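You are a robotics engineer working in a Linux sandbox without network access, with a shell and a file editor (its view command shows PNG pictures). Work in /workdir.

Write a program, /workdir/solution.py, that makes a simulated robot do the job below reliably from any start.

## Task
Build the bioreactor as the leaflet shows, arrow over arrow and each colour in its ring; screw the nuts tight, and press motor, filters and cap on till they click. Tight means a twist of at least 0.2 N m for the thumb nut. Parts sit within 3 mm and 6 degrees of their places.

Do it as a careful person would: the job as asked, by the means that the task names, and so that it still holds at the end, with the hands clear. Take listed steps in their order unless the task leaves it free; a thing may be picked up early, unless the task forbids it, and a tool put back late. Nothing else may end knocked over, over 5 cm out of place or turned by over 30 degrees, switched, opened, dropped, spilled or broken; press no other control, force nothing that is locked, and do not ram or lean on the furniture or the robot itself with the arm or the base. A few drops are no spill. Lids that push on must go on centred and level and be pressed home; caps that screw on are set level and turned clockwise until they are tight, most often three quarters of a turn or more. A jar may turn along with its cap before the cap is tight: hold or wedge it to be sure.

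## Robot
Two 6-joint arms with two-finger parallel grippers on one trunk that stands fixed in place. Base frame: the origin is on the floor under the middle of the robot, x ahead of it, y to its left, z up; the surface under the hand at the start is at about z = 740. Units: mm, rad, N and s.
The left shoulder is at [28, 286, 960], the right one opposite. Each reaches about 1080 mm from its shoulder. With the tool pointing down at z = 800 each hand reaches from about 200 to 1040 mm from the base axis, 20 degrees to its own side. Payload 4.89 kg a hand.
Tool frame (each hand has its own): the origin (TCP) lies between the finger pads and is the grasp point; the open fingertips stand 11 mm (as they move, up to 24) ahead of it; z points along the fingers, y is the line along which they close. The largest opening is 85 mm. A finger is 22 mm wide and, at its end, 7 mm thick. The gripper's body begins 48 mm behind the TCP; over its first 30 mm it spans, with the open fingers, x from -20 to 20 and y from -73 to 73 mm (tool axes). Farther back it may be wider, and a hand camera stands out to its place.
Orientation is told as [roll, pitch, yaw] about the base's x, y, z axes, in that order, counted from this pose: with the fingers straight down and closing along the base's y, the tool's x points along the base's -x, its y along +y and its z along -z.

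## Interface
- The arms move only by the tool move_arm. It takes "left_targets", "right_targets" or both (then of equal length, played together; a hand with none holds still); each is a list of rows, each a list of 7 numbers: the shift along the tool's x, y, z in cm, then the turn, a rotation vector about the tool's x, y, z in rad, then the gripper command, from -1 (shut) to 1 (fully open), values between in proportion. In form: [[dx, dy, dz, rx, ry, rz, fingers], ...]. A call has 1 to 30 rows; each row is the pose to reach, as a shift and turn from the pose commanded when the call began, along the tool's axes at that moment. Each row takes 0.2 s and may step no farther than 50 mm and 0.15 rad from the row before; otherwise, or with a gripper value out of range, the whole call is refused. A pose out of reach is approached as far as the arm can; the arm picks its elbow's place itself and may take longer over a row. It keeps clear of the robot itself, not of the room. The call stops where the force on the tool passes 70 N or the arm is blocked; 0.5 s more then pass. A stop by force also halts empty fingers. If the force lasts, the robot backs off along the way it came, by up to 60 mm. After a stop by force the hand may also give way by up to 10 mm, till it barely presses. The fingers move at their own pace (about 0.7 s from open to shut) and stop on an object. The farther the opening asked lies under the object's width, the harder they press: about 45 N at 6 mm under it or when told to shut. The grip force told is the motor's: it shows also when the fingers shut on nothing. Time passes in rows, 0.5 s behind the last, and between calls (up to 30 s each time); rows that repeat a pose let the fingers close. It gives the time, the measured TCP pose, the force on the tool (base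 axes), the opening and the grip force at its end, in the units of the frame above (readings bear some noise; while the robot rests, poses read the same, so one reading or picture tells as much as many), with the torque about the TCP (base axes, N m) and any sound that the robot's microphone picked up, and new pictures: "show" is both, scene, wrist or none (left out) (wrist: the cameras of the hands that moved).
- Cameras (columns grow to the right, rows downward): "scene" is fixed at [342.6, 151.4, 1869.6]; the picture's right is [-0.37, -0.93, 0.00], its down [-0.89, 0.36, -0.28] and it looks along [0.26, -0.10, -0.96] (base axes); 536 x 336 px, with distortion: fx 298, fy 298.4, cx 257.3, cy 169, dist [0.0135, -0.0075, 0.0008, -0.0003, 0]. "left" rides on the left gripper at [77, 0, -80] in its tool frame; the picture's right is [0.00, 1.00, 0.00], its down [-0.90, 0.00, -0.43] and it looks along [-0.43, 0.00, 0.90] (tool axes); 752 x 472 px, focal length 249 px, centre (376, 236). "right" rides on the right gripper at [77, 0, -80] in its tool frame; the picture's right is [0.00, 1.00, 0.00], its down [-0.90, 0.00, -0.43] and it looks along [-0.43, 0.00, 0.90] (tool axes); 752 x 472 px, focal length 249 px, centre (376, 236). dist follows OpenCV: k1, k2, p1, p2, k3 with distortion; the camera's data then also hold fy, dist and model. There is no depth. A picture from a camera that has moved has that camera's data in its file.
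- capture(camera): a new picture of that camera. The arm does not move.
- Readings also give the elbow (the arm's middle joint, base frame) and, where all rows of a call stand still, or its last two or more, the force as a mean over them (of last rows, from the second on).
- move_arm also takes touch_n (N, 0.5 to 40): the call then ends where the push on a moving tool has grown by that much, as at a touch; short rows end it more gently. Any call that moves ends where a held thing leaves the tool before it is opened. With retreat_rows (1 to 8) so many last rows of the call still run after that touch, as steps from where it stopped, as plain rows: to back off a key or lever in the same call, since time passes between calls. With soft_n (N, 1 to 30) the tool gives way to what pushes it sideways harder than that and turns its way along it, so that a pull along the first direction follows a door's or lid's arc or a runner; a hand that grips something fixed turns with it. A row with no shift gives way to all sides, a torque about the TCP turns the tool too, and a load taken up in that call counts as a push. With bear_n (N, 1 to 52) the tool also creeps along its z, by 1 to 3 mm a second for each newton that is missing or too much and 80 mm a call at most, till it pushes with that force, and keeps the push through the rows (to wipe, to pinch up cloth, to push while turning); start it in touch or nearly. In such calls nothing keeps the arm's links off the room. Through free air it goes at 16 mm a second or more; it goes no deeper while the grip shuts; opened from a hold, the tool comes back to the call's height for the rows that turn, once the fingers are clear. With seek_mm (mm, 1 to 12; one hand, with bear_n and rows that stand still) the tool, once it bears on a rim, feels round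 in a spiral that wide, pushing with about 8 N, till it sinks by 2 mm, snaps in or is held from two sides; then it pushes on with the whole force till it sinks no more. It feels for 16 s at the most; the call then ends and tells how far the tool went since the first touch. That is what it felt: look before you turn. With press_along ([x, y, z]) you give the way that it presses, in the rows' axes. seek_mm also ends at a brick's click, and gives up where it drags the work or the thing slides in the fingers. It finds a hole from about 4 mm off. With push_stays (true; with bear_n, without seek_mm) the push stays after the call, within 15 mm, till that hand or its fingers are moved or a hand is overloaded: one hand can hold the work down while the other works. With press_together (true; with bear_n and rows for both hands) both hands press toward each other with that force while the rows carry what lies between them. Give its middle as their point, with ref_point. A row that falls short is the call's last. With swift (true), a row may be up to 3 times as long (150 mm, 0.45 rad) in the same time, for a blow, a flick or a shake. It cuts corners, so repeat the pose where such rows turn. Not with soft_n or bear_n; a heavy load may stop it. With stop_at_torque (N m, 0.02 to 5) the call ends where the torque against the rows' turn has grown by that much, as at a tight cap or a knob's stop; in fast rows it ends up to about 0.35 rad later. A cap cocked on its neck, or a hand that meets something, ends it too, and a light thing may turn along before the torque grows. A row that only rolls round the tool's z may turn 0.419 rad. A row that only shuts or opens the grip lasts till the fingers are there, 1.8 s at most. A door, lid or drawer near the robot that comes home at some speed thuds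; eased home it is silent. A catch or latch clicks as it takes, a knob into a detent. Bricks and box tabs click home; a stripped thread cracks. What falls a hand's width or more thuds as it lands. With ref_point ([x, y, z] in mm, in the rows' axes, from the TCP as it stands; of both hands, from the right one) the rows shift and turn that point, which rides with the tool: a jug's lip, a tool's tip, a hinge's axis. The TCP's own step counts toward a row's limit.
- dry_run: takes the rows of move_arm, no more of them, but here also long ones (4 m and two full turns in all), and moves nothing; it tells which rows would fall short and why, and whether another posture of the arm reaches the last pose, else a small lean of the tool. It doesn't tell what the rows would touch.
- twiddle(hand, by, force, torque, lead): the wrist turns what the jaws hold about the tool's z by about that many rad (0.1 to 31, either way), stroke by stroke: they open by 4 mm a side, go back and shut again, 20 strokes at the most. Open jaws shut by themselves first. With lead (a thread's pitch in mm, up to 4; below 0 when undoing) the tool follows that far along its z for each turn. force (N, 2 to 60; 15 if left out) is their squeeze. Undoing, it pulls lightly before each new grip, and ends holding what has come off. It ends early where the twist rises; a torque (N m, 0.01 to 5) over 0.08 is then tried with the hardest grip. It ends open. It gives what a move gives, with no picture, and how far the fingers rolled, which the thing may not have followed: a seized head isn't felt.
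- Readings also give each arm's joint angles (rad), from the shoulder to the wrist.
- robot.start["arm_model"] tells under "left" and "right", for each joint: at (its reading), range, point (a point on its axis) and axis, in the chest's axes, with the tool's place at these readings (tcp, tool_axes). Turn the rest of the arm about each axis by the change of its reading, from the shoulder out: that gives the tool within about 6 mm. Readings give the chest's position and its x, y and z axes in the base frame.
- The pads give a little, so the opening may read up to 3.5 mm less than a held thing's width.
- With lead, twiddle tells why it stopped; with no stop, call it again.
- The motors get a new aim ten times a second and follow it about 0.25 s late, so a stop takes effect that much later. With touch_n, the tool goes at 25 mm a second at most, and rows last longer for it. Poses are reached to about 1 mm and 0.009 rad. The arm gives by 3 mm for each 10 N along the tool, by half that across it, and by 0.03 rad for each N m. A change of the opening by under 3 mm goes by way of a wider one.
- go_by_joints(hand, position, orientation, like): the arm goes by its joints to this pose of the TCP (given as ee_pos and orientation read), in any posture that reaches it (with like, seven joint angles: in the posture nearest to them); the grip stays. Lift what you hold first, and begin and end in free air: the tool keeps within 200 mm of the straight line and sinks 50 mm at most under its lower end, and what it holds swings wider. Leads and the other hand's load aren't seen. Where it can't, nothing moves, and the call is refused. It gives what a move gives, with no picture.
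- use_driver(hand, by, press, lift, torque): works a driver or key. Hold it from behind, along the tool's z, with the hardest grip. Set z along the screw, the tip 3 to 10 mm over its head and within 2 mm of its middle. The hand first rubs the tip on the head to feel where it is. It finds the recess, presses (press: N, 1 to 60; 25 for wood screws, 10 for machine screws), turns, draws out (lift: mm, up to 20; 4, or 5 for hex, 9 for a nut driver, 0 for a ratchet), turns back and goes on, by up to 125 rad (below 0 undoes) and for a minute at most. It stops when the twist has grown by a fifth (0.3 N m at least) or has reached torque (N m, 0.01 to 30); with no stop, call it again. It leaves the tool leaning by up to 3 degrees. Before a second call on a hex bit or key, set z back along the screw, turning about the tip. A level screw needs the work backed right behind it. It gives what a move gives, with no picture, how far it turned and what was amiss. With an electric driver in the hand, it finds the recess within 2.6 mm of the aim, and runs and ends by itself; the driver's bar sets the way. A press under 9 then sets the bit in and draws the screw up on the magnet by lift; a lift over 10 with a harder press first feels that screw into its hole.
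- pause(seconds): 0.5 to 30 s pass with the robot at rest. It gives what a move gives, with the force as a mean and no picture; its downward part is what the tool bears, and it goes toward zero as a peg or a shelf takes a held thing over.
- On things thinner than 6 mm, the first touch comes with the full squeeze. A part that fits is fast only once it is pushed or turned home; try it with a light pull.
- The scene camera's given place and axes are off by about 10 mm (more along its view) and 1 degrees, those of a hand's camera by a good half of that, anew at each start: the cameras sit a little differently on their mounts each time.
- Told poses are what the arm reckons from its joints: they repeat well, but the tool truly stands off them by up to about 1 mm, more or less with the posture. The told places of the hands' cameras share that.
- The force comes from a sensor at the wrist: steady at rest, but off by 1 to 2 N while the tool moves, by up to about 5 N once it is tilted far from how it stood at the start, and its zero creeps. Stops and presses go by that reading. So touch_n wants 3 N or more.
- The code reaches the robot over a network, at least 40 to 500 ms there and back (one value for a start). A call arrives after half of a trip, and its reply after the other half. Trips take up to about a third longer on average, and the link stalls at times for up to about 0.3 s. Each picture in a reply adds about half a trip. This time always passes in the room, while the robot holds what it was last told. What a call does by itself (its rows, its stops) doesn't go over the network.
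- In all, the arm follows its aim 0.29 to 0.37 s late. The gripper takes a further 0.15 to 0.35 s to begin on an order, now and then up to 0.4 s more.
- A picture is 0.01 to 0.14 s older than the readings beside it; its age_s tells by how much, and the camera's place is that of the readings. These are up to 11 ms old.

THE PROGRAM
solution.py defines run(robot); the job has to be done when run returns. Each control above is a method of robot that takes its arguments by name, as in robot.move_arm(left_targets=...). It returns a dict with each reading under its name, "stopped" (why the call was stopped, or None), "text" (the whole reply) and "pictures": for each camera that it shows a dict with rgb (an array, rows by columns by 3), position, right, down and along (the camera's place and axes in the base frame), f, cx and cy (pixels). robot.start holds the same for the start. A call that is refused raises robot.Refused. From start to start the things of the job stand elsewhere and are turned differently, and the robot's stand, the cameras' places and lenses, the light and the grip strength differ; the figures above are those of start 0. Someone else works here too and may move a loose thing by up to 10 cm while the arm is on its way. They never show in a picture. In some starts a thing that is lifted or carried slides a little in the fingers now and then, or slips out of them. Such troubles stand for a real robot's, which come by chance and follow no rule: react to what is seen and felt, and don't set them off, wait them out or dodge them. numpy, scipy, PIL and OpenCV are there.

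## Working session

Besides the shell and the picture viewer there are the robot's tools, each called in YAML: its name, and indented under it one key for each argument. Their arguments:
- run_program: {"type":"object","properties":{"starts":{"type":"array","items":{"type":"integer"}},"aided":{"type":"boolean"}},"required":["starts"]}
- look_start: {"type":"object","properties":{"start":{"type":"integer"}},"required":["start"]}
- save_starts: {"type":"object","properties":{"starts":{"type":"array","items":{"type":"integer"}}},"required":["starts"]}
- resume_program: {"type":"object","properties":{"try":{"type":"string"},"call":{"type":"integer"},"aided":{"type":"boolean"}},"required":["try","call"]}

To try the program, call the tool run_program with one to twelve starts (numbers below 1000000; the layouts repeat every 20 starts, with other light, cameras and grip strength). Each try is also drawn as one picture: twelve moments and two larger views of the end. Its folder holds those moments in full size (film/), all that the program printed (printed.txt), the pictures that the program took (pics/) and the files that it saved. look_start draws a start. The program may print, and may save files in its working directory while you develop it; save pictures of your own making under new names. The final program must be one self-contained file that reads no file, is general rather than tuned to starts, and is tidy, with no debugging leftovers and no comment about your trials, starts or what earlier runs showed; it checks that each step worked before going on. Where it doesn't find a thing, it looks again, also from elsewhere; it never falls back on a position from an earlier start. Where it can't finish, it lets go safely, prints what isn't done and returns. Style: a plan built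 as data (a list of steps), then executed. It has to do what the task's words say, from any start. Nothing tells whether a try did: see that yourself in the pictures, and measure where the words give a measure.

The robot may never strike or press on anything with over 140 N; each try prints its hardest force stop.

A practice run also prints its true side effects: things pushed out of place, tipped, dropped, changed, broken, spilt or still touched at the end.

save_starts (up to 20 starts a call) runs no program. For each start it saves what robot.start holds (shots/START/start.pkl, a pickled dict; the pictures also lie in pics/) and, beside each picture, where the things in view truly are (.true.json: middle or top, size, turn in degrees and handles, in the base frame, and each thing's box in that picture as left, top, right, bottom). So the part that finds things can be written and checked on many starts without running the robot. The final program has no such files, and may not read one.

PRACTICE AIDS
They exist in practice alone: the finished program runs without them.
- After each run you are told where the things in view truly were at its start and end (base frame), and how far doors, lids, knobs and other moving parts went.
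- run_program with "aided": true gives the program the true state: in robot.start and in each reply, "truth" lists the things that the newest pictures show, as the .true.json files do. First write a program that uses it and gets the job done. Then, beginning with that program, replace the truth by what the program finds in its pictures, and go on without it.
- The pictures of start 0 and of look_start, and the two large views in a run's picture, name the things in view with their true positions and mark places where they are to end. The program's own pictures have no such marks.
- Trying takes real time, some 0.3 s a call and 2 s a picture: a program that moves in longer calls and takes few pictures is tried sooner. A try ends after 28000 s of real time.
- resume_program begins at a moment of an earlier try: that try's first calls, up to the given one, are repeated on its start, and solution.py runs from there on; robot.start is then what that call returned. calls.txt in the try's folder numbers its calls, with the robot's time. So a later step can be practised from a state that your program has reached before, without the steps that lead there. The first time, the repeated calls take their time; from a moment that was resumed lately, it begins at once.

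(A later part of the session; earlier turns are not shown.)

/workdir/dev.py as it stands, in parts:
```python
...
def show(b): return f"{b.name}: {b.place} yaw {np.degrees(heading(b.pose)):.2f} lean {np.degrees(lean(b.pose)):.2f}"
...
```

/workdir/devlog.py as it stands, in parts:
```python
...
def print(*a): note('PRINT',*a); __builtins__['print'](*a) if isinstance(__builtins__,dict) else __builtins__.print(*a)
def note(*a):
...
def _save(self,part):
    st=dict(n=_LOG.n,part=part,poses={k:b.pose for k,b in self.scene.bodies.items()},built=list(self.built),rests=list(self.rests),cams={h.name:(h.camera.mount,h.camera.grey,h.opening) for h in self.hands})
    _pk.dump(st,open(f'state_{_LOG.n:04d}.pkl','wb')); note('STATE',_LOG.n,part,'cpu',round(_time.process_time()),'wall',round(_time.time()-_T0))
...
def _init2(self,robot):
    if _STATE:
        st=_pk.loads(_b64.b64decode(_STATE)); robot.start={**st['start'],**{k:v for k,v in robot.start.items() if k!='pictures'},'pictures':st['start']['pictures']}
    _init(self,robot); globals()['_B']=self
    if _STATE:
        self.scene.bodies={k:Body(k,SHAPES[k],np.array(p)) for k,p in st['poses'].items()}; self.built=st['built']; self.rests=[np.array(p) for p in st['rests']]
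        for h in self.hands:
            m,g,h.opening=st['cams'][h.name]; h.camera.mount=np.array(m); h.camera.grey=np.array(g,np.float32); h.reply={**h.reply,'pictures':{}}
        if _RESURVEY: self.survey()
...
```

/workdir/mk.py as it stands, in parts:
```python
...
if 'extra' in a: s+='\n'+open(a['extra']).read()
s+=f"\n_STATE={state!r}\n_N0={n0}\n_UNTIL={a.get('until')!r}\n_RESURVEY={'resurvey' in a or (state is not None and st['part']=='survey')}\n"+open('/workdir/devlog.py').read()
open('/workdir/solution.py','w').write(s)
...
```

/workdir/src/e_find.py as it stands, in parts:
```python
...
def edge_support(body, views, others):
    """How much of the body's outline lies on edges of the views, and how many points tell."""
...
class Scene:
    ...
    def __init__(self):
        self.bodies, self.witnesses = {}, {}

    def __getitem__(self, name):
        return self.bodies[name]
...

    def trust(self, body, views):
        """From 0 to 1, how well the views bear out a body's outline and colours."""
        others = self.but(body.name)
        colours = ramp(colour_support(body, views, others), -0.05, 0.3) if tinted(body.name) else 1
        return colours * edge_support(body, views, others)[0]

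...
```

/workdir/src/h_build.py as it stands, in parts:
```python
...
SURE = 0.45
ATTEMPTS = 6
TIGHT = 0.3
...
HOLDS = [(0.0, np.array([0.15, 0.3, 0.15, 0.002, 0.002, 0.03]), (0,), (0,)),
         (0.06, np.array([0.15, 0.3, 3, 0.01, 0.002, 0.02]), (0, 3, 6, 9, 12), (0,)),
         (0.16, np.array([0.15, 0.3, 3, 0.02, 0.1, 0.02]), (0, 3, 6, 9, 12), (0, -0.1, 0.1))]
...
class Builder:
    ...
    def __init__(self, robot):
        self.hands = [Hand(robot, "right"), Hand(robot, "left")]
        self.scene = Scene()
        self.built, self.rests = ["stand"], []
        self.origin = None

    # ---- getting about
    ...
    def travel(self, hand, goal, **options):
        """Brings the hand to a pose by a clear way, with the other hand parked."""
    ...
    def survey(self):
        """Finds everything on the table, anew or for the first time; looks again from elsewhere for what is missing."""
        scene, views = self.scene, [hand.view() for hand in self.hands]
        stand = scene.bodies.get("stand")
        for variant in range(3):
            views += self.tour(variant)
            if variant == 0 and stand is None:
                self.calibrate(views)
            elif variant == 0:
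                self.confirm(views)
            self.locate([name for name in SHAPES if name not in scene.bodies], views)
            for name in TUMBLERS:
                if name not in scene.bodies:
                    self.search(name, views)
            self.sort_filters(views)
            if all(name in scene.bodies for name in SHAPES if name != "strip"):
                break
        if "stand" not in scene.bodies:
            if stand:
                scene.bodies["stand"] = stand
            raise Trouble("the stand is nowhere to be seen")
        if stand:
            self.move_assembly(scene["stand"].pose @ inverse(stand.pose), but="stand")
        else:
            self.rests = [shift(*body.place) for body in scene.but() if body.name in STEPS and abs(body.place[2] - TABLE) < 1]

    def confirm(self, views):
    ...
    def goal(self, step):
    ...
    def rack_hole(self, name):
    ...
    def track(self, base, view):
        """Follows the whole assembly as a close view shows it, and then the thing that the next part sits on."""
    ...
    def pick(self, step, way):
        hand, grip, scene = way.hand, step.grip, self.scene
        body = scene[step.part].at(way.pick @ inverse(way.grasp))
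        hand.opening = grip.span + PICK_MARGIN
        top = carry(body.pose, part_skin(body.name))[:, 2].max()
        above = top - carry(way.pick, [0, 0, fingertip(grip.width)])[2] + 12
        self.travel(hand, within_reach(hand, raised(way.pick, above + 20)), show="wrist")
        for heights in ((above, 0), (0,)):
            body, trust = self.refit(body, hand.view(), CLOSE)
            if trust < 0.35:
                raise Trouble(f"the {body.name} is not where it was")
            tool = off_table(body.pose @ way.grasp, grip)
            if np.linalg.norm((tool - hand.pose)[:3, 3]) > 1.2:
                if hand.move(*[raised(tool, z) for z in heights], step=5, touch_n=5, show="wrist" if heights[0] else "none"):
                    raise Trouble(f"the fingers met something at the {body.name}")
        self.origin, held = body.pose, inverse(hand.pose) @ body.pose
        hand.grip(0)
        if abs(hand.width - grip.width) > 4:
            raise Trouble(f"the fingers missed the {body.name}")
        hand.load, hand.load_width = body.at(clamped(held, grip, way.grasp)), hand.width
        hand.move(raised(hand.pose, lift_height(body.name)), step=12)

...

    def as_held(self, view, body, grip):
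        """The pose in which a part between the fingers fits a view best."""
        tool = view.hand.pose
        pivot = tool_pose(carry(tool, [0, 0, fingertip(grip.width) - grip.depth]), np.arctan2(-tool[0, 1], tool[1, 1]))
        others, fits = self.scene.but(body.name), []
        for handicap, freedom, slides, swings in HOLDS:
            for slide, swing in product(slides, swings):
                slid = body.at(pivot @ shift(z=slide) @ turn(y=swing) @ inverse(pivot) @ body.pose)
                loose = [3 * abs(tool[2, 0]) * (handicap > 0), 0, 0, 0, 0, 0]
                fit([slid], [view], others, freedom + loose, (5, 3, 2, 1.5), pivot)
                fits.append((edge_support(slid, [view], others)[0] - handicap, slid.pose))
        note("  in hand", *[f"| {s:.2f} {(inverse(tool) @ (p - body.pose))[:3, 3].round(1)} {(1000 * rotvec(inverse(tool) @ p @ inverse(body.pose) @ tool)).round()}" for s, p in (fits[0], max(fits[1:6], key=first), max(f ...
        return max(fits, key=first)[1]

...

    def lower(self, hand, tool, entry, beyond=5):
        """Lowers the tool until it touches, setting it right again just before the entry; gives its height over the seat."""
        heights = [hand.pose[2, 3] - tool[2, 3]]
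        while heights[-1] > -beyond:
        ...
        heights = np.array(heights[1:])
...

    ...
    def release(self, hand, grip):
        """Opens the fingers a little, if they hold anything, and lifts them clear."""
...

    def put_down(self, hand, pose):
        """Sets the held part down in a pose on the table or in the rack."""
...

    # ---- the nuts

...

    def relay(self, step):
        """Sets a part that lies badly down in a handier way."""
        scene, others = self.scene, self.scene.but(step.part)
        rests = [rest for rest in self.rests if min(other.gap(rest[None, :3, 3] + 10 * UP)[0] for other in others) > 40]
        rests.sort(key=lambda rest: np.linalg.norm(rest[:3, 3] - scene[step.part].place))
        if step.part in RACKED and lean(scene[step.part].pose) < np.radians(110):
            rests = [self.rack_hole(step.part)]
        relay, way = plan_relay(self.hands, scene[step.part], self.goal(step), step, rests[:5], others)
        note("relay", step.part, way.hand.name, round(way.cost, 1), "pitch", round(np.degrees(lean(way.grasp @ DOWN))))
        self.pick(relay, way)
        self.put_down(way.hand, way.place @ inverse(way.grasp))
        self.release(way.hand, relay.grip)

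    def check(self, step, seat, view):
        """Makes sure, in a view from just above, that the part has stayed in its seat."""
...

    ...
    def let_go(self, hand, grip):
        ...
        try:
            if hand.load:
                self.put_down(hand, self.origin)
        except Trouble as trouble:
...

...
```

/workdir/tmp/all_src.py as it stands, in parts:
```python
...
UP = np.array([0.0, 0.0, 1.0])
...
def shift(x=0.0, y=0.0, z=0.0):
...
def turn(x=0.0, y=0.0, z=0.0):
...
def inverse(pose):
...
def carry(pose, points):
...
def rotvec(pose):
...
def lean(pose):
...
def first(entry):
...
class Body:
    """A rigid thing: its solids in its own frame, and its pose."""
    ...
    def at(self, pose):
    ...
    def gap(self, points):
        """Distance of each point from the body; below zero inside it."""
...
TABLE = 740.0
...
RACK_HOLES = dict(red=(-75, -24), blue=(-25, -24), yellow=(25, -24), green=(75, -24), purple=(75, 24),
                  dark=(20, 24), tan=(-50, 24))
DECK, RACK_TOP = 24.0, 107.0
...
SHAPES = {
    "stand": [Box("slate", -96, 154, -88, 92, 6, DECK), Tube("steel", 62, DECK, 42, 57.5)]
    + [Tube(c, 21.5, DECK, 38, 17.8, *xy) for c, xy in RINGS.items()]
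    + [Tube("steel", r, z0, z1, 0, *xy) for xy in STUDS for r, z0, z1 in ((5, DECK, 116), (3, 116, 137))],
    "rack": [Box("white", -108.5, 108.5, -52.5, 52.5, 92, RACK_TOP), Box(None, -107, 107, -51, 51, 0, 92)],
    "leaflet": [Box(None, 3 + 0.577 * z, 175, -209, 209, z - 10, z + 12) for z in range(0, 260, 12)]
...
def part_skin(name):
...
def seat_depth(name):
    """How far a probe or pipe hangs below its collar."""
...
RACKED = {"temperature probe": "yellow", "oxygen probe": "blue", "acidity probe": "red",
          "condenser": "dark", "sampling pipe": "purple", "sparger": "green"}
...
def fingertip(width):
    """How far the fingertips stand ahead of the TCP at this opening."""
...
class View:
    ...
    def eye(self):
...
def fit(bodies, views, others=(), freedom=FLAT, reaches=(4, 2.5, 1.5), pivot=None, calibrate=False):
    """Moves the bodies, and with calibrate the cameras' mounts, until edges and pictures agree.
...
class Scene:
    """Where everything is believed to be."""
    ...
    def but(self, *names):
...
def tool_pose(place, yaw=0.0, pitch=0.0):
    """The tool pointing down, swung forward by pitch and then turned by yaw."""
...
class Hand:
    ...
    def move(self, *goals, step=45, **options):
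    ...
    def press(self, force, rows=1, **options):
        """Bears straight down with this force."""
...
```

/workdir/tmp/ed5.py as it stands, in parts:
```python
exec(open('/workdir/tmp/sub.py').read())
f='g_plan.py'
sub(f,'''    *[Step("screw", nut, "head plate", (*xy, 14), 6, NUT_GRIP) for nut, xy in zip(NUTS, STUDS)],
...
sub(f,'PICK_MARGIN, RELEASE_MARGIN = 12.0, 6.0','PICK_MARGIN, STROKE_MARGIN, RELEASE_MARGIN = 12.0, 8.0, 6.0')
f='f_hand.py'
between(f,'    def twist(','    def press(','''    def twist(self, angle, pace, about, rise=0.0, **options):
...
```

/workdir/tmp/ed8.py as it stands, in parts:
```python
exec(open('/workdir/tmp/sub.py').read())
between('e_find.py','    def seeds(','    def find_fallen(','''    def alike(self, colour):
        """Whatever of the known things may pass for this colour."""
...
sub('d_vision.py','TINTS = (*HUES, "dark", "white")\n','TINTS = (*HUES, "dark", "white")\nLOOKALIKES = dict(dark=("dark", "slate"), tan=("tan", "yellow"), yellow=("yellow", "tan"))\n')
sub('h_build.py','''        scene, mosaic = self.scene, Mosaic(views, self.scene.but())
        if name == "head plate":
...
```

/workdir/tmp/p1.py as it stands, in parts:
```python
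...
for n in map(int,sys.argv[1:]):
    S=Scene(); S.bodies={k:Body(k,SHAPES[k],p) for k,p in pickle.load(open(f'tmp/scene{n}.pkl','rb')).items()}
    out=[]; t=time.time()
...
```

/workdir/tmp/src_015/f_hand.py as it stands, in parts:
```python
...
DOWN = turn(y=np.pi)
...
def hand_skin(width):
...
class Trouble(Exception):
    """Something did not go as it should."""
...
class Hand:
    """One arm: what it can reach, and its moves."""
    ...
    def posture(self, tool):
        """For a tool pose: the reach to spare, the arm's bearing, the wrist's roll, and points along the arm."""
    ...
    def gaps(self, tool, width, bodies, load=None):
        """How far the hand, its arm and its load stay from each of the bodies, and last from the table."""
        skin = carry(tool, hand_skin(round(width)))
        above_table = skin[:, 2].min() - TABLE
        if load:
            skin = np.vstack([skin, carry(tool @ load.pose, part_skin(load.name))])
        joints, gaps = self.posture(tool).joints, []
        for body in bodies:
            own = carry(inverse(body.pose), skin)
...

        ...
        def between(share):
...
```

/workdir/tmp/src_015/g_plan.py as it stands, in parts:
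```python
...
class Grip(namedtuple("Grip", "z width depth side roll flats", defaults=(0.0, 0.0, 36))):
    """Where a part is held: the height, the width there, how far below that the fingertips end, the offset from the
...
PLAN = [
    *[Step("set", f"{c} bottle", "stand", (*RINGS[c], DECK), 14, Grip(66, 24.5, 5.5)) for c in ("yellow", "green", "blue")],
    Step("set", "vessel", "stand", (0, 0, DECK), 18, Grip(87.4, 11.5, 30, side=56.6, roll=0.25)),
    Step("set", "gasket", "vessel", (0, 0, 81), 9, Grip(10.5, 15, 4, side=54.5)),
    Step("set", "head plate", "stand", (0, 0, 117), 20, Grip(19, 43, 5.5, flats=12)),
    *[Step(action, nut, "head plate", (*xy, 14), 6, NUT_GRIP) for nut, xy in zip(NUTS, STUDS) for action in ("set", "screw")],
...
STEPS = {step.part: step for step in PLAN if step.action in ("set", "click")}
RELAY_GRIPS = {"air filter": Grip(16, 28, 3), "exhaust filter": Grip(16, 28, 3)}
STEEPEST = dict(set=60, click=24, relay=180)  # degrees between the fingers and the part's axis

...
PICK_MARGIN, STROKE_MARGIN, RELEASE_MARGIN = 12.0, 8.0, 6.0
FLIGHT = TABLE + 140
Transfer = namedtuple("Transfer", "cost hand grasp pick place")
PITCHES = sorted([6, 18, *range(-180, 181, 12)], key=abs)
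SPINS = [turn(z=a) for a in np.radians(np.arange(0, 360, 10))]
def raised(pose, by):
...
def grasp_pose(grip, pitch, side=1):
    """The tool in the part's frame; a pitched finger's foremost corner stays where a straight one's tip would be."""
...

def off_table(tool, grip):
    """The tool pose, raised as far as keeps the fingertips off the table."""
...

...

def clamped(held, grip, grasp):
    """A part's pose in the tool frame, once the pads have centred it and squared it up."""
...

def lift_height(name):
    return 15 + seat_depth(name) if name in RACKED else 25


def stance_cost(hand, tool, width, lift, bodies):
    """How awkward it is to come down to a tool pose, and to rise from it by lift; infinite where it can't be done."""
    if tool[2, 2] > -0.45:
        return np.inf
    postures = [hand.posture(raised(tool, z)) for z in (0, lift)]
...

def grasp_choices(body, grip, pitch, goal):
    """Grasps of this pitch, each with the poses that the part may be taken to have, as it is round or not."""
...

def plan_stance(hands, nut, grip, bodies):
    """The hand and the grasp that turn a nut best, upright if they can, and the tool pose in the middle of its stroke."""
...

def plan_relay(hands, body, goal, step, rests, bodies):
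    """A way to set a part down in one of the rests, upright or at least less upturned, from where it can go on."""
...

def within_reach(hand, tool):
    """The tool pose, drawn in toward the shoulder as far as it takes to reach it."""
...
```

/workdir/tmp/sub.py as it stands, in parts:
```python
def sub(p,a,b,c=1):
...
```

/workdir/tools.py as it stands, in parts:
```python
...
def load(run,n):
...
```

```bash
cd /workdir && cp -r src tmp/src_015b && cat > tmp/ed9.py <<'E'
exec(open('/workdir/tmp/sub.py').read())
sub('f_hand.py','''        skin = carry(tool, hand_skin(round(width)))
        above_table = skin[:, 2].min() - TABLE
        if load:
            skin = np.vstack([skin, carry(tool @ load.pose, part_skin(load.name))])
        joints, gaps = self.posture(tool).joints, []
''','''        skin, joints, gaps = carry(tool, hand_skin(round(width))), self.posture(tool).joints, []
        above_table = min(skin[:, 2].min(), joints[:, 2].min() - 70) - TABLE
        if load:
            skin = np.vstack([skin, carry(tool @ load.pose, part_skin(load.name))])
''')
sub('g_plan.py','RELAY_GRIPS = {"air filter": Grip(16, 28, 3), "exhaust filter": Grip(16, 28, 3)}\n','')
between('g_plan.py','def off_table(','def clamped(','''def off_ground(tool, grip, bodies):
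    """The tool pose, raised as far as keeps the fingertips off the table and off what else a part may lie on."""
    tips = [(x, side * (grip.width / 2 + y), fingertip(grip.width)) for x in (-11, 11) for y in (1, 12) for side in (1, -1)]
    lifts = np.arange(0, 14, 0.5)
    points = (carry(tool, tips) + lifts[:, None, None] * UP).reshape(-1, 3)
    gaps = np.min([points[:, 2] - TABLE] + [body.gap(points) for body in bodies if body.name in GROUNDS], 0)
    return raised(tool, lifts[np.argmax(gaps.reshape(len(lifts), -1).min(1) > 1.5)])


def purchase(body, grip, grasp):
    """How many mm of the part's flank lie between the pads; 0 where the fingers would run into the part."""
    own = body.at(np.eye(4))
    if own.gap(carry(grasp, hand_skin(round(grip.width + 6)))).min() < 0.5:
        return 0
    line = np.outer(np.arange(0.5, body.high[2]), UP) + [0, np.sign(grasp[1, 3]) * grip.side, 0]
    x, _, z = carry(inverse(grasp), line).T
    line = line[(abs(x) < 11) & (z < fingertip(grip.width) - 1.5 * abs(grasp[0, 2]))]
    flank, bulge = (np.min([own.gap(line + [0, side * (grip.width / 2 + out), 0]) for side in (1, -1)], 0) < 0.3
                    for out in (-1, 1.5))
    return 0 if bulge.any() else flank.sum()


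''')
between('g_plan.py','def grasp_choices(','def plan_stance(','''def grasp_choices(body, grip, pitch, goal, bodies):
    """Grasps of this pitch, each with the poses that the part may be taken to have, as it is round or not."""
    for side in (1, -1) if grip.side else (1,):
        grasp = grasp_pose(grip, pitch, side)
        if not body.round:
            yield from ((turn(z=2 * np.pi * (k + 0.5) / grip.flats) @ grasp, [body.pose]) for k in range(grip.flats))
        elif lean(body.pose) < 0.1:
            yield grasp, [body.pose @ spin for spin in SPINS]
        else:
            level = body.pose @ turn(z=np.arctan2(body.pose[2, 1], body.pose[2, 0]))
            for start in (level @ spin for spin in SPINS[::2]):
                if (start @ grasp)[2, 2] < -0.45 and abs(start[2, 1]) < 0.35:
                    cleared = grasp
                    for pose in (start, goal):
                        cleared = inverse(pose) @ off_ground(pose @ cleared, grip, bodies)
                    yield cleared, [start]


def plan_transfer(hands, body, goal, step, bodies):
    """The best way for one hand to take a part and bring it to a goal pose, or None."""
    grip, best = step.grip, Transfer(np.inf, *[None] * 4)
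    middle = body.at(goal).middle
    goals = [shift(*middle) @ spin @ shift(*-middle) @ goal for spin in SPINS] if body.round else [goal]
    for pitch in np.radians([p for p in PITCHES if abs(p) <= STEEPEST[step.action]]):
        surcharge = 6 * abs(pitch) + (pitch != 0) + 2 * (pitch < 0)
        if best.cost < 2 * surcharge + 4:
            break
        for (grasp, starts), hand in product(grasp_choices(body, grip, pitch, goal, bodies), hands):
            cost, pick = min(((stance_cost(hand, start @ grasp, grip.span + PICK_MARGIN, lift_height(body), bodies)
                               + 40 * abs((start @ grasp)[2, 1] - grasp[2, 1]), start @ grasp) for start in starts), key=first)
            hold = purchase(body, grip, grasp) if np.isfinite(cost) else 0
            if hold > 2 and cost + surcharge + 20 / hold < best.cost:
                more, place = min(((stance_cost(hand, end @ grasp, grip.span + RELEASE_MARGIN, step.entry + 25, bodies), end @ grasp)
                                   for end in goals), key=first)
                best = min(best, Transfer(cost + more + surcharge + 20 / hold, hand, grasp, pick, place), key=first)
    return best if best.hand else None


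''')
between('g_plan.py','def plan_relay(','def within_reach(','''def spare_grips(name):
    """Grips all along a part, for when it has only to be moved; on its thickest stretches first."""
    solids = sorted((s for s in SHAPES[name] if 2.5 < s.r < 30 and s.z1 - s.z0 > 5), key=lambda s: -s.r)
    return [Grip(z, 2 * s.r, 6) for s in solids for z in np.linspace(s.z1, s.z0, int((s.z1 - s.z0) / 14) + 3)[1:-1]]


def plan_relay(hands, body, goal, step, stands, places, bodies):
    """A way to set a part down from where it can go on: upright in one of the stands, or else on its side in the open."""
    stands = [pose for pose in stands if plan_transfer(hands, body.at(pose), goal, step, bodies)]
    tilt = min(lean(body.pose), np.radians(70 if lean(body.pose) > 2 else 90))
    side = turn(y=tilt) @ shift(z=-body.high[2] / 2)
    beds = [raised(place @ side, -carry(side, part_skin(body.name))[:, 2].min()) for place in places]
    for rests in (stands, beds):
        for grip, rest in product([step.grip, *spare_grips(body.name)], rests):
            relay = step._replace(action="relay", entry=lift_height(body.at(rest)) - 15, grip=grip)
            way = plan_transfer(hands, body, rest, relay, bodies)
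            if way:
                return relay, way
    raise Trouble(f"no hand can bring the {step.part} to its place")


''')
sub('g_plan.py','''def lift_height(name):
    return 15 + seat_depth(name) if name in RACKED else 25
''','''def lift_height(body):
    return 15 + seat_depth(body.name) if body.name in RACKED and lean(body.pose) < 0.7 else 25
''')
sub('g_plan.py','FLIGHT = TABLE + 140\n','FLIGHT = TABLE + 140\nGROUNDS = ("rack", "stand", "strip", "head plate")\n')
E
python3 tmp/ed9.py && cat > tmp/p4.py <<'E'
exec(open('/workdir/dev.py').read())
import time
class R: pass
r=R(); r.start=pickle.load(open('/workdir/shots/0/start.pkl','rb')); H=[Hand(r,'right'),Hand(r,'left')]
def open_places(S,name,ext):
    x,y=np.meshgrid(np.arange(ext[0][0],ext[1][0],30),np.arange(ext[0][1],ext[1][1],30))
    grid=np.c_[x.ravel(),y.ravel(),np.full(x.size,TABLE+20)]
    score=np.min([o.gap(grid) for o in S.but(name)],0).clip(0,150)-0.05*np.linalg.norm(grid-S[name].place,axis=1)
    out=[]
    for _ in range(3):
        b=grid[score.argmax()]; out.append(shift(*b[:2],TABLE)); score[np.linalg.norm(grid-b,axis=1)<150]=-999
    return out
def W(way): return way and (way.hand.name[0],round(way.cost,1),'p%d'%round(np.degrees(np.arctan2(way.grasp[0,2],-way.grasp[2,2]))),'tilts',round(np.degrees(lean(way.pick@DOWN))),round(np.degrees(lean(way.place@DOWN))))
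def solve(S,name,ext,log=print):
    step=STEPS[name]; goal=S[step.base].pose@shift(*step.seat)
    for k in range(4):
        t=time.time(); body=S[name]
        way=plan_transfer(H,body,goal,step,S.but(name))
        if way: log('  direct',W(way),'%.1f s'%(time.time()-t)); return k
        places=open_places(S,name,ext)
        stands=[S['rack'].pose@shift(*RACK_HOLES[RACKED[name]],RACK_TOP-seat_depth(name))] if name in RACKED else places
        try: relay,way=plan_relay(H,body,goal,step,stands,places,S.but(name))
        except Trouble: log('  FAIL','%.1f s'%(time.time()-t)); return None
        p=way.place@inverse(way.grasp)
        log('  relay',W(way),np.round(relay.grip[:3],1),'to',p[:3,3].round(),round(np.degrees(lean(p))),'%.1f s'%(time.time()-t))
        if 0.1<lean(p)<1.3:
            q=turn(y=np.radians(57 if 'filter' in name else 0 if name=='gasket' else 90)); h=np.arctan2(p[1,2],p[0,2])
            p=shift(*p[:2,3],TABLE)@turn(z=h)@q; p=raised(p,TABLE-carry(p,part_skin(name))[:,2].min())
        S.bodies[name]=body.at(p)
if __name__=='__main__':
  for run in ('015_start4','015_start12','014_start10','014_start3'):
    name,poses,built,rests=pickle.load(open(f'tmp/fallen_{run}.pkl','rb'))
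    S=Scene(); S.bodies={k:Body(k,SHAPES[k],p) for k,p in poses.items() if 'bottle' not in k or k in built}
    P=np.array([p[:2,3] for p in rests]); print(run,show(S[name]))
    solve(S,name,(P.min(0),P.max(0)))
E
python3 tmp/p4.py
```

```text
015_start4 stirrer: [ 759.47 -151.51  754.54] yaw -178.70 lean 81.48
  direct ('l', np.float64(15.5), 'p24', 'tilts', 57, 24) 0.7 s
015_start12 air filter: [ 497.41 -340.21  763.98] yaw -159.13 lean 140.47
  relay ('r', np.float64(32.8), 'p96', 'tilts', 48, 26) [15.9 28.   6. ] to [ 764. -591.  749.] 70 24.3 s
  direct ('r', np.float64(16.6), 'p24', 'tilts', 33, 24) 0.6 s
014_start10 temperature probe: [ 803.81 -457.91  851.96] yaw 52.62 lean 87.20
  relay ('r', np.float64(24.8), 'p96', 'tilts', 9, 9) [67.7  6.   6. ] to [ 598. -551.  744.] 87 12.5 s
  direct ('r', np.float64(22.3), 'p36', 'tilts', 51, 36) 0.4 s
014_start3 oxygen probe: [ 805.1  -334.18  863.5 ] yaw 138.66 lean 95.22
  relay ('r', np.float64(20.9), 'p108', 'tilts', 13, 18) [45.1 12.   6. ] to [ 973. -518.  748.] 90 13.1 s
  relay ('r', np.float64(25.9), 'p120', 'tilts', 30, 30) [101  16   8] to [ 973. -518.  748.] 90 4.6 s
  relay ('r', np.float64(25.9), 'p120', 'tilts', 30, 30) [101  16   8] to [ 973. -518.  748.] 90 3.6 s
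  relay ('r', np.float64(25.9), 'p120', 'tilts', 30, 30) [101  16   8] to [ 973. -518.  748.] 90 4.5 s
```

```bash
cd /workdir && cat > tmp/ed10.py <<'E'
exec(open('/workdir/tmp/sub.py').read())
between('g_plan.py','def grasp_choices(','def plan_stance(','''def grasp_choices(body, grip, pitch, bodies):
    """Grasps of this pitch, each with the poses that the part may be taken to have, as it is round or not."""
    for side in (1, -1) if grip.side else (1,):
        grasp = grasp_pose(grip, pitch, side)
        if not body.round:
            yield from ((turn(z=2 * np.pi * (k + 0.5) / grip.flats) @ grasp, [body.pose]) for k in range(grip.flats))
        elif lean(body.pose) < 0.1:
            yield grasp, [body.pose @ spin for spin in SPINS]
        else:
            level = body.pose @ turn(z=np.arctan2(body.pose[2, 1], body.pose[2, 0]))
            for start in (level @ spin for spin in SPINS[::2]):
                if downward(start @ grasp) and abs(start[2, 1]) < 0.35:
                    yield inverse(start) @ off_ground(start @ grasp, grip, bodies), [start]


def plan_transfer(hands, body, goal, step, bodies):
    """The best way for one hand to take a part and bring it to a goal pose, or None."""
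    grip, best = step.grip, Transfer(np.inf, *[None] * 4)
    goals = [goal @ spin for spin in SPINS if abs((goal @ spin)[2, 1]) < 0.1] if body.round else [goal]
    for pitch in np.radians([p for p in PITCHES if abs(p) <= STEEPEST[step.action]]):
        surcharge = 6 * abs(pitch) + (pitch != 0) + 2 * (pitch < 0)
        ends = [end for end in goals if downward(end @ grasp_pose(grip, pitch))]
        if best.cost < 2 * surcharge + 4 or not ends:
            continue
        for (grasp, starts), hand in product(grasp_choices(body, grip, pitch, bodies), hands):
            cost, pick = min(((stance_cost(hand, start @ grasp, grip.span + PICK_MARGIN, lift_height(body), bodies)
                               + 40 * abs((start @ grasp)[2, 1] - grasp[2, 1]), start @ grasp) for start in starts), key=first)
            hold = purchase(body, grip, grasp) if np.isfinite(cost) else 0
            if hold > 2 and cost + surcharge + 20 / hold < best.cost:
                more, place = min(((stance_cost(hand, end @ grasp, grip.span + RELEASE_MARGIN, step.entry + 25, bodies), end @ grasp)
                                   for end in ends), key=first)
                best = min(best, Transfer(cost + more + surcharge + 20 / hold, hand, grasp, pick, place), key=first)
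    return best if best.hand else None


''')
sub('g_plan.py','''def stance_cost(''','''def downward(tool):
    return tool[2, 2] < -0.45


def stance_cost(''')
sub('g_plan.py','    if tool[2, 2] > -0.45:\n','    if not downward(tool):\n')
between('g_plan.py','def plan_relay(','def within_reach(','''def plan_relay(hands, body, goal, step, stands, places, bodies):
    """A way to set a part down from where it can go on: upright in one of the stands, or else on its side in the open."""
    def ways(start, rest):
        for grip in (step.grip, *spare_grips(body.name)):
            relay = step._replace(action="relay", entry=lift_height(body.at(rest)) - 15, grip=grip)
            way = plan_transfer(hands, start, rest, relay, bodies)
            if way:
                yield relay, way

    stands = [pose for pose in stands if plan_transfer(hands, body.at(pose), goal, step, bodies)]
    for rest in stands:
        for found in ways(body, rest):
            return found
    side = turn(y=np.radians(70) if lean(body.pose) > 2 else lean(body.pose)) @ shift(z=-body.high[2] / 2)
    side = raised(side, -carry(side, part_skin(body.name))[:, 2].min())
    for rest in (place @ turn(z=yaw) @ side for place in places for yaw in np.radians([180, 120, -120, 60, -60, 0])):
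        onward = body.at(rest)
        if plan_transfer(hands, onward, goal, step, bodies) or any(any(ways(onward, pose)) for pose in stands[:1]):
            for found in ways(body, rest):
                return found
    raise Trouble(f"no hand can bring the {step.part} to its place")


''')
sub('e_find.py','''    def trust(self''','''    def open_places(self, name, count=3):
        """Level poses on the table with much room about them, in easy reach and not far from a part."""
        x, y = np.meshgrid(*[np.arange(*self.spread[:, k], 30) for k in (0, 1)])
        grid = np.c_[x.ravel(), y.ravel(), np.full(x.size, TABLE + 20)]
        score = np.min([other.gap(grid) for other in self.but(name)], 0).clip(0, 130) - 0.15 * abs(grid[:, 0] - 560)
        score -= 0.03 * np.linalg.norm(grid - self[name].place, axis=1)
        places = []
        for _ in range(count):
            places.append(shift(*grid[score.argmax(), :2], TABLE))
            score[np.linalg.norm(grid - places[-1][:3, 3], axis=1) < 150] = -np.inf
        return places

    def trust(self''')
sub('e_find.py','''        self.bodies, self.witnesses = {}, {}
''','''        self.bodies, self.witnesses = {}, {}
        self.spread = None  # the corners of the area in which the parts first stood
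''')
sub('h_build.py','''            self.rests = [shift(*body.place) for body in scene.but() if body.name in STEPS and abs(body.place[2] - TABLE) < 1]
''','''            scene.spread = np.percentile([body.place for body in scene.but("leaflet")], [0, 100], 0)
''')
sub('h_build.py','''        self.built, self.rests = ["stand"], []
        self.origin = None
''','''        self.built, self.origin = ["stand"], None
''')
between('h_build.py','    def relay(','    def check(','''    def relay(self, step):
        """Sets a part that lies badly down in a handier way."""
        scene, places = self.scene, self.scene.open_places(step.part)
        stands = [self.rack_hole(step.part)] if step.part in RACKED else places
        relay, way = plan_relay(self.hands, scene[step.part], self.goal(step), step, stands, places, scene.but(step.part))
        note("relay", step.part, way.hand.name, round(way.cost, 1), "pitch", round(np.degrees(lean(way.grasp @ DOWN))), relay.grip, (way.place @ inverse(way.grasp))[:3, 2:].T.round(2).tolist())
        self.pick(relay, way)
        self.put_down(way.hand, relay.grip, way.place @ inverse(way.grasp))
        self.release(way.hand, relay.grip)

''')
between('h_build.py','    def put_down(','    # ---- the nuts','''    def put_down(self, hand, grip, pose):
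        """Sets the held part down in a pose on the table or in the rack."""
        body = hand.load.at(pose)
        lift = lift_height(body)
        self.travel(hand, raised(pose @ inverse(hand.load.pose), lift + 5), show="wrist")
        self.look_at_load(hand, grip, hand.view())
        tool = pose @ inverse(hand.load.pose)
        hand.move(raised(tool, lift - 5), step=5)
        if self.lower(hand, tool, lift - 15, beyond=15) > 20 and body.name in RACKED:
            hand.press(8, seek_mm=4)
        self.scene[body.name].pose = hand.pose @ hand.load.pose

''')
between('h_build.py','    def as_held(','    def lower(','''    def look_at_load(self, hand, grip, view):
        """Corrects the pose of the part between the fingers to the one that fits a view best."""
        tool, body = hand.pose, hand.load.at(hand.pose @ hand.load.pose)
        pivot = tool_pose(carry(tool, [0, 0, fingertip(grip.width) - grip.depth]), np.arctan2(-tool[0, 1], tool[1, 1]))
        others, fits = self.scene.but(body.name), []
        for handicap, freedom, slides, swings in HOLDS:
            for slide, swing in product(slides, swings):
                slid = body.at(pivot @ shift(z=slide) @ turn(y=swing) @ inverse(pivot) @ body.pose)
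                loose = [3 * abs(tool[2, 0]) * (handicap > 0), 0, 0, 0, 0, 0]
                fit([slid], [view], others, freedom + loose, (5, 3, 2, 1.5), pivot)
                fits.append((edge_support(slid, [view], others)[0] - handicap, slid.pose))
        note("  in hand", *[f"| {s:.2f} {(inverse(tool) @ (p - body.pose))[:3, 3].round(1)} {(1000 * rotvec(inverse(tool) @ p @ inverse(body.pose) @ tool)).round()}" for s, p in (fits[0], max(fits[1:6], key=first), max(fits[6:], key=first))])
        body.pose = max(fits, key=first)[1]
        self.scene.bodies[body.name], hand.load = body, body.at(inverse(tool) @ body.pose)

    def aim(self, hand, step, seat):
        """From a view of the held part over its seat, the tool pose that seats it."""
        view = hand.view()
        self.look_at_load(hand, step.grip, view)
        self.track(step.base, view)
        return self.scene[step.base].pose @ seat @ inverse(hand.load.pose)

''')
sub('h_build.py','''            tool = off_table(body.pose @ way.grasp, grip)
            if np.linalg.norm((tool - hand.pose)[:3, 3]) > 1.2:
                if hand.move(*[raised(tool, z) for z in heights], step=5, touch_n=5, show="wrist" if heights[0] else "none"):
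                    raise Trouble(f"the fingers met something at the {body.name}")
        self.origin, held = body.pose, inverse(hand.pose) @ body.pose
''','''            tool = off_ground(body.pose @ way.grasp, grip, scene.but(body.name))
            if np.linalg.norm((tool - hand.pose)[:3, 3]) > 1.2:
                if hand.move(*[raised(tool, z) for z in heights], step=5, touch_n=5, show="wrist" if heights[0] else "none"):
                    if lean(body.pose) < 0.1 or hand.pose[2, 3] > tool[2, 3] + 2.5:
                        raise Trouble(f"the fingers met something at the {body.name}")
                    hand.move(raised(hand.pose, 2))
                    break
        self.origin, held = (grip, body.pose), inverse(hand.pose) @ body.pose
''')
sub('h_build.py','hand.move(raised(hand.pose, lift_height(body.name)), step=12)','hand.move(raised(hand.pose, lift_height(body)), step=12)')
sub('h_build.py','self.put_down(hand, self.origin)','self.put_down(hand, *self.origin)')
sub('h_build.py','ATTEMPTS = 6','ATTEMPTS = 8')
sub('/workdir/devlog.py',"rests=list(self.rests),","spread=self.scene.spread,")
sub('/workdir/devlog.py',"self.rests=[np.array(p) for p in st['rests']]","self.scene.spread=np.array(st['spread'])")
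s=open('/workdir/tmp/p4.py').read()
s=s.replace("places=open_places(S,name,ext)","S.spread=np.array(ext); places=S.open_places(name)")
open('/workdir/tmp/p4.py','w').write(s)
E
python3 tmp/ed10.py && python3 tmp/p4.py && cat > tmp/p5.py <<'E'
"""every part fallen in random ways near its origin"""
__name__='x'
exec(open('/workdir/tmp/p4.py').read())
LEANS={'filter':(57,90,138),'nut':(41,90,180),'cap':(90,180),'gasket':(180,),'motor':(90,)}
for n in map(int,sys.argv[1:]):
    rng=np.random.default_rng(n)
    S=Scene(); S.bodies={k:Body(k,SHAPES[k],p) for k,p in pickle.load(open(f'tmp/scene{n}.pkl','rb')).items()}
    P=np.array([b.place for b in S.but('leaflet')]); ext=(P.min(0),P.max(0))
    for st in PLAN:
        if st.action not in('set','click'): continue
        name=st.part; goal=S[st.base].pose@shift(*st.seat); home=S[name].place
        if name not in ('vessel','head plate','nut 2'):
          for ln in next((v for k,v in LEANS.items() if k in name),(90,)):
            for tries in range(200):
                p=shift(*(home[:2]+rng.normal(size=2)*(25+tries/3)),0)@turn(z=rng.uniform(0,7))@turn(y=np.radians(ln))@shift(z=-S[name].high[2]/2)
                ground=TABLE+(RACK_TOP if S['rack'].gap(np.array([[*S[name].at(p).middle[:2],TABLE+100]]))[0]<0 else 0)
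                p=raised(p,ground-carry(p,part_skin(name))[:,2].min())
                if min(o.gap(carry(p,part_skin(name))).min() for o in S.but(name))>-0.2: break
            S.bodies[name]=S[name].at(p); L=[]
            k=solve(S,name,ext,lambda *a:L.append(' '.join(map(str,a)).replace('np.float64','')))
            print(n,name,ln,p[:3,3].round(),'OK' if k is not None else '***FAIL',*L,flush=True)
        S.bodies[name]=S[name].at(goal@shift(z=-st.entry) if 'nut' in name else goal)
E
(python3 tmp/p5.py 0 3 > tmp/p5a.txt 2>&1 & python3 tmp/p5.py 1 8 > tmp/p5b.txt 2>&1 ; wait); cat tmp/p5a.txt tmp/p5b.txt | cut -c1-330
```

```text
015_start4 stirrer: [ 759.47 -151.51  754.54] yaw -178.70 lean 81.48
  direct ('l', np.float64(15.5), 'p24', 'tilts', 57, 24) 1.2 s
015_start12 air filter: [ 497.41 -340.21  763.98] yaw -159.13 lean 140.47
  relay ('r', np.float64(34.2), 'p96', 'tilts', 48, 26) [15.9 28.   6. ] to [582. 184. 749.] 70 8.4 s
  direct ('r', np.float64(13.0), 'p12', 'tilts', 45, 12) 3.2 s
014_start10 temperature probe: [ 803.81 -457.91  851.96] yaw 52.62 lean 87.20
  relay ('r', np.float64(29.6), 'p-96', 'tilts', 9, 9) [67.7  6.   6. ] to [ 648. -460.  744.] 87 7.2 s
  direct ('r', np.float64(24.6), 'p48', 'tilts', 39, 48) 1.1 s
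014_start3 oxygen probe: [ 805.1  -334.18  863.5 ] yaw 138.66 lean 95.22
  relay ('r', np.float64(20.3), 'p-96', 'tilts', 1, 1) [45.1 12.   6. ] to [ 641. -428.  758.] 95 6.3 s
  direct ('l', np.float64(21.7), 'p36', 'tilts', 59, 36) 1.1 s
Still running in the background as job /tmp/bash_jobs.1000/a8793ef1a38d (pid 5855).
```

```bash
cd /workdir && cat tmp/p5a.txt tmp/p5b.txt | cut -c1-300
```

```text
0 yellow bottle 90 [ 630. -452.  757.] OK   relay ('r', (33.6), 'p84', 'tilts', 21, 6) [66.  24.5  5.5] to [ 569. -512.  757.] 90 6.2 s   direct ('r', (21.0), 'p60', 'tilts', 30, 60) 0.5 s
0 green bottle 90 [ 662. -559.  757.] OK   direct ('r', (17.9), 'p48', 'tilts', 42, 48) 0.8 s
0 blue bottle 90 [ 593. -186.  757.] OK   relay ('r', (36.6), 'p60', 'tilts', 36, 60) [42.7 33.8  6. ] to [ 563. -512.  740.] 0 4.5 s   direct ('r', (2.7), 'p0', 'tilts', 0, 0) 0.8 s
0 gasket 180 [551. 149. 752.] ***FAIL   FAIL 101.8 s
0 nut 1 41 [413. 235. 745.] OK   direct ('l', (8.3), 'p0', 'tilts', 41, 0) 2.3 s
0 nut 1 90 [461. 227. 753.] OK   direct ('l', (18.6), 'p36', 'tilts', 54, 36) 1.6 s
0 nut 1 180 [483. 262. 756.] OK   relay ('l', (38.8), 'p-132', 'tilts', 48, 62) [10.5 27.   6. ] to [571. 268. 751.] 70 7.0 s   direct ('r', (19.0), 'p36', 'tilts', 54, 36) 0.8 s
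0 nut 3 41 [524. -98. 745.] OK   direct ('r', (8.6), 'p0', 'tilts', 41, 0) 2.9 s
0 nut 3 90 [505. -89. 753.] OK   relay ('r', (15.4), 'p84', 'tilts', 6, 6) [10.5 27.   6. ] to [571. 178. 753.] 90 7.3 s   direct ('r', (19.2), 'p36', 'tilts', 54, 36) 1.6 s
0 nut 3 180 [465. -98. 756.] OK   relay ('l', (38.5), 'p-132', 'tilts', 48, 62) [10.5 27.   6. ] to [571. 178. 751.] 70 6.8 s   direct ('r', (19.2), 'p36', 'tilts', 54, 36) 1.4 s
0 stirrer 90 [ 435. -357.  761.] OK   direct ('r', (17.3), 'p48', 'tilts', 42, 48) 1.0 s
0 temperature probe 90 [ 768. -264.  855.] OK   direct ('r', (38.8), 'p60', 'tilts', 30, 60) 0.3 s
0 oxygen probe 90 [ 724. -342.  855.] OK   relay ('r', (28.8), 'p84', 'tilts', 6, 6) [101.7  15.8   6. ] to [ 622. -512.  748.] 90 4.3 s   direct ('r', (25.6), 'p60', 'tilts', 30, 60) 0.5 s
0 acidity probe 90 [ 702. -304.  855.] OK   direct ('r', (27.2), 'p60', 'tilts', 30, 60) 0.5 s
0 sampling pipe 90 [ 885. -388.  855.] OK   direct ('r', (37.9), 'p36', 'tilts', 54, 36) 1.4 s
0 sparger 90 [ 715. -320.  855.] OK   direct ('r', (28.5), 'p36', 'tilts', 54, 36) 1.5 s
0 condenser 90 [ 791. -326.  857.] OK   direct ('r', (21.7), 'p36', 'tilts', 54, 36) 1.6 s
0 motor 90 [749. 147. 756.] OK   relay ('l', (18.2), 'p-84', 'tilts', 6, 6) [37 32  9] to [589. 178. 756.] 90 7.4 s   relay ('r', (16.0), 'p36', 'tilts', 54, 36) [37 32  9] to [563. 178. 740.] 0 3.9 s   direct ('l', (1.6), 'p0', 'tilts', 0, 0) 1.4 s
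0 cap 90 [ 943. -235.  747.] ***FAIL   FAIL 31.2 s
0 cap 180 [1012. -287.  762.] ***FAIL   relay ('r', (43.6), 'p-132', 'tilts', 48, 62) [17.5 15.   3.5] to [ 574. -512.  746.] 70 14.7 s   FAIL 33.8 s
0 air filter 57 [ 634. -166.  745.] OK   relay ('r', (36.4), 'p84', 'tilts', 33, 27) [24.5  6.   2.5] to [576. 178. 745.] 57 13.3 s   direct ('r', (12.3), 'p12', 'tilts', 45, 12) 3.2 s
0 air filter 90 [ 658. -182.  754.] OK   relay ('r', (27.2), 'p108', 'tilts', 18, 18) [15.9 28.   6. ] to [ 579. -512.  754.] 90 11.1 s   relay ('r', (22.5), 'p36', 'tilts', 54, 36) [24.5  6.   2.5] to [ 563. -512.  740.] 0 3.6 s   direct ('r', (7.3), 'p0', 'tilts', 0, 0) 0.6 s
0 air filter 138 [ 604. -173.  764.] ***FAIL   FAIL 50.8 s
0 exhaust filter 57 [ 560. -316.  745.] OK   direct ('r', (9.6), 'p0', 'tilts', 57, 0) 1.5 s
0 exhaust filter 90 [ 567. -359.  754.] OK   relay ('r', (22.2), 'p48', 'tilts', 42, 48) [15.9 28.   6. ] to [ 563. -512.  740.] 0 4.3 s   direct ('r', (4.1), 'p0', 'tilts', 0, 0) 0.7 s
0 exhaust filter 138 [ 561. -340.  764.] OK   relay ('r', (23.2), 'p96', 'tilts', 42, 26) [15.9 28.   6. ] to [ 578. -512.  749.] 70 5.4 s   direct ('r', (11.3), 'p0', 'tilts', 57, 0) 1.4 s
3 yellow bottle 90 [ 750. -474.  757.] OK   direct ('r', (30.3), 'p-60', 'tilts', 30, 60) 0.4 s
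3 green bottle 90 [ 733. -480.  757.] OK   direct ('r', (16.7), 'p36', 'tilts', 54, 36) 0.5 s
3 blue bottle 90 [ 604. -374.  757.] OK   direct ('r', (16.6), 'p36', 'tilts', 54, 36) 0.8 s
3 gasket 180 [633. 132. 752.] ***FAIL   FAIL 94.9 s
3 nut 1 41 [ 839. -196.  745.] ***FAIL   FAIL 42.7 s
3 nut 1 90 [ 863. -184.  753.] OK   relay ('r', (41.1), 'p-84', 'tilts', 21, 6) [10.5 27.   6. ] to [ 590. -428.  753.] 90 11.4 s   direct ('r', (20.9), 'p36', 'tilts', 54, 36) 0.8 s
3 nut 1 180 [ 816. -177.  756.] ***FAIL   FAIL 47.0 s
3 nut 3 41 [ 632. -118.  745.] OK   direct ('r', (10.9), 'p0', 'tilts', 41, 0) 2.2 s
3 nut 3 90 [ 610. -126.  753.] OK   direct ('r', (19.8), 'p60', 'tilts', 30, 60) 1.1 s
1 yellow bottle 90 [ 706. -478.  757.] OK   direct ('r', (17.6), 'p48', 'tilts', 42, 48) 0.3 s
1 green bottle 90 [ 616. -221.  757.] OK   direct ('l', (17.5), 'p36', 'tilts', 54, 36) 1.4 s
1 blue bottle 90 [636. -41. 757.] OK   direct ('l', (28.5), 'p48', 'tilts', 42, 48) 2.1 s
1 gasket 180 [666. 232. 752.] ***FAIL   FAIL 103.8 s
1 nut 1 41 [833. 202. 745.] OK   direct ('l', (9.6), 'p12', 'tilts', 29, 12) 1.8 s
1 nut 1 90 [872. 209. 753.] OK   direct ('l', (21.5), 'p-48', 'tilts', 42, 48) 0.9 s
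1 nut 1 180 [830. 204. 756.] OK   relay ('l', (38.6), 'p-132', 'tilts', 48, 62) [10.5 27.   6. ] to [556. 342. 751.] 70 4.2 s   direct ('r', (18.9), 'p36', 'tilts', 54, 36) 0.7 s
1 nut 3 41 [617.  41. 745.] OK   direct ('r', (14.3), 'p48', 'tilts', 7, 48) 2.0 s
1 nut 3 90 [611.  13. 753.] OK   relay ('r', (16.1), 'p96', 'tilts', 6, 6) [10.5 27.   6. ] to [557. 102. 753.] 90 7.1 s   direct ('r', (19.3), 'p36', 'tilts', 54, 36) 1.7 s
1 nut 3 180 [625.  64. 756.] OK   relay ('r', (34.2), 'p120', 'tilts', 60, 50) [10.5 27.   6. ] to [553.  95. 751.] 70 12.3 s   direct ('r', (18.3), 'p36', 'tilts', 54, 36) 1.2 s
1 stirrer 90 [ 527. -270.  761.] OK   direct ('r', (17.4), 'p48', 'tilts', 42, 48) 0.8 s
1 temperature probe 90 [ 946. -283.  855.] OK   direct ('r', (24.5), 'p-36', 'tilts', 54, 36) 0.4 s
1 oxygen probe 90 [ 806. -205.  855.] OK   relay ('r', (30.8), 'p96', 'tilts', 6, 6) [101  16   8] to [608. 102. 748.] 90 4.6 s   direct ('r', (20.2), 'p36', 'tilts', 54, 36) 1.5 s
1 acidity probe 90 [ 774. -156.  855.] OK   relay ('r', (22.5), 'p84', 'tilts', 6, 6) [101  16   8] to [608. 102. 748.] 90 5.8 s   direct ('r', (20.3), 'p36', 'tilts', 54, 36) 1.7 s
1 sampling pipe 90 [ 900. -266.  855.] OK   direct ('r', (60.7), 'p60', 'tilts', 36, 60) 0.3 s
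1 sparger 90 [ 866. -252.  855.] OK   direct ('r', (37.5), 'p48', 'tilts', 42, 48) 0.8 s
1 condenser 90 [ 894. -255.  857.] OK   relay ('r', (25.1), 'p-96', 'tilts', 6, 6) [55 20  8] to [586. 102. 750.] 90 3.1 s   direct ('r', (19.1), 'p36', 'tilts', 54, 36) 1.6 s
1 motor 90 [ 571. -401.  756.] OK   relay ('r', (15.2), 'p36', 'tilts', 54, 36) [37 32  9] to [ 549. -408.  740.] 0 3.5 s   direct ('r', (3.1), 'p0', 'tilts', 0, 0) 0.7 s
1 cap 90 [ 642. -123.  747.] ***FAIL   FAIL 38.9 s
1 cap 180 [ 601. -123.  762.] ***FAIL   relay ('r', (34.1), 'p120', 'tilts', 60, 50) [17.5 15.   3.5] to [554.  93. 746.] 70 21.3 s   FAIL 38.2 s
1 air filter 57 [545. -89. 745.] OK   direct ('l', (12.9), 'p12', 'tilts', 45, 12) 3.4 s
1 air filter 90 [541. -34. 754.] OK   relay ('r', (19.8), 'p36', 'tilts', 54, 36) [24.5  6.   2.5] to [549. -48. 740.] 0 7.0 s   direct ('l', (7.6), 'p0', 'tilts', 0, 0) 2.2 s
1 air filter 138 [533. -41. 764.] OK   relay ('l', (22.1), 'p84', 'tilts', 54, 14) [15.9 28.   6. ] to [563. -48. 749.] 70 10.7 s   direct ('l', (12.9), 'p12', 'tilts', 45, 12) 3.3 s
1 exhaust filter 57 [935. -26. 745.] OK   relay ('r', (18.0), 'p48', 'tilts', 9, 48) [15.9 28.   6. ] to [549. -18. 740.] 0 4.2 s   direct ('l', (4.6), 'p0', 'tilts', 0, 0) 0.7 s
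1 exhaust filter 90 [927.   3. 754.] ***FAIL   FAIL 56.0 s
1 exhaust filter 138 [900.  -9. 764.] ***FAIL   FAIL 44.6 s
8 yellow bottle 90 [ 536. -192.  757.] OK   direct ('r', (16.0), 'p36', 'tilts', 54, 36) 0.9 s
8 green bottle 90 [ 629. -438.  757.] OK   direct ('l', (18.0), 'p36', 'tilts', 54, 36) 1.1 s
8 blue bottle 90 [ 579. -268.  757.] OK   direct ('r', (17.5), 'p48', 'tilts', 42, 48) 1.3 s
8 gasket 180 [626. 249. 752.] ***FAIL   FAIL 97.5 s
8 nut 1 41 [756. 229. 745.] OK   direct ('l', (11.9), 'p24', 'tilts', 17, 24) 2.1 s
8 nut 1 90 [759. 194. 753.] OK   relay ('l', (20.5), 'p-108', 'tilts', 18, 18) [10.5 27.   6. ] to [565. 211. 753.] 90 5.7 s   direct ('r', (19.1), 'p36', 'tilts', 54, 36) 0.7 s
8 nut 1 180 [718. 181. 756.] OK   relay ('l', (38.9), 'p-132', 'tilts', 48, 62) [10.5 27.   6. ] to [564. 211. 751.] 70 5.2 s   direct ('r', (19.1), 'p36', 'tilts', 54, 36) 0.8 s
8 nut 3 41 [ 633. -159.  745.] OK   direct ('r', (9.5), 'p12', 'tilts', 29, 12) 3.3 s
8 nut 3 90 [ 629. -122.  753.] OK   direct ('r', (19.1), 'p36', 'tilts', 54, 36) 1.5 s
8 nut 3 180 [ 630. -159.  756.] OK   relay ('r', (36.4), 'p120', 'tilts', 60, 50) [10.5 27.   6. ] to [ 561. -425.  751.] 70 12.0 s   direct ('r', (18.7), 'p36', 'tilts', 54, 36) 1.1 s
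8 stirrer 90 [ 899. -276.  761.] OK   relay ('r', (32.1), 'p-84', 'tilts', 21, 6) [110.   30.    7.5] to [ 621. -419.  761.] 90 6.4 s   direct ('l', (17.7), 'p36', 'tilts', 54, 36) 0.8 s
8 temperature probe 90 [ 877. -350.  855.] OK   relay ('r', (29.1), 'p-96', 'tilts', 6, 6) [101  16   8] to [ 616. -419.  748.] 90 5.6 s   direct ('l', (20.4), 'p36', 'tilts', 54, 36) 1.0 s
8 oxygen probe 90 [ 772. -264.  855.] OK   relay ('r', (30.2), 'p84', 'tilts', 6, 6) [101  16   8] to [ 616. -419.  748.] 90 4.9 s   direct ('l', (20.6), 'p36', 'tilts', 54, 36) 1.2 s
8 acidity probe 90 [ 824. -231.  855.] OK   direct ('r', (18.4), 'p48', 'tilts', 42, 48) 1.4 s
8 sampling pipe 90 [ 830. -335.  855.] OK   direct ('r', (32.1), 'p48', 'tilts', 42, 48) 1.8 s
```

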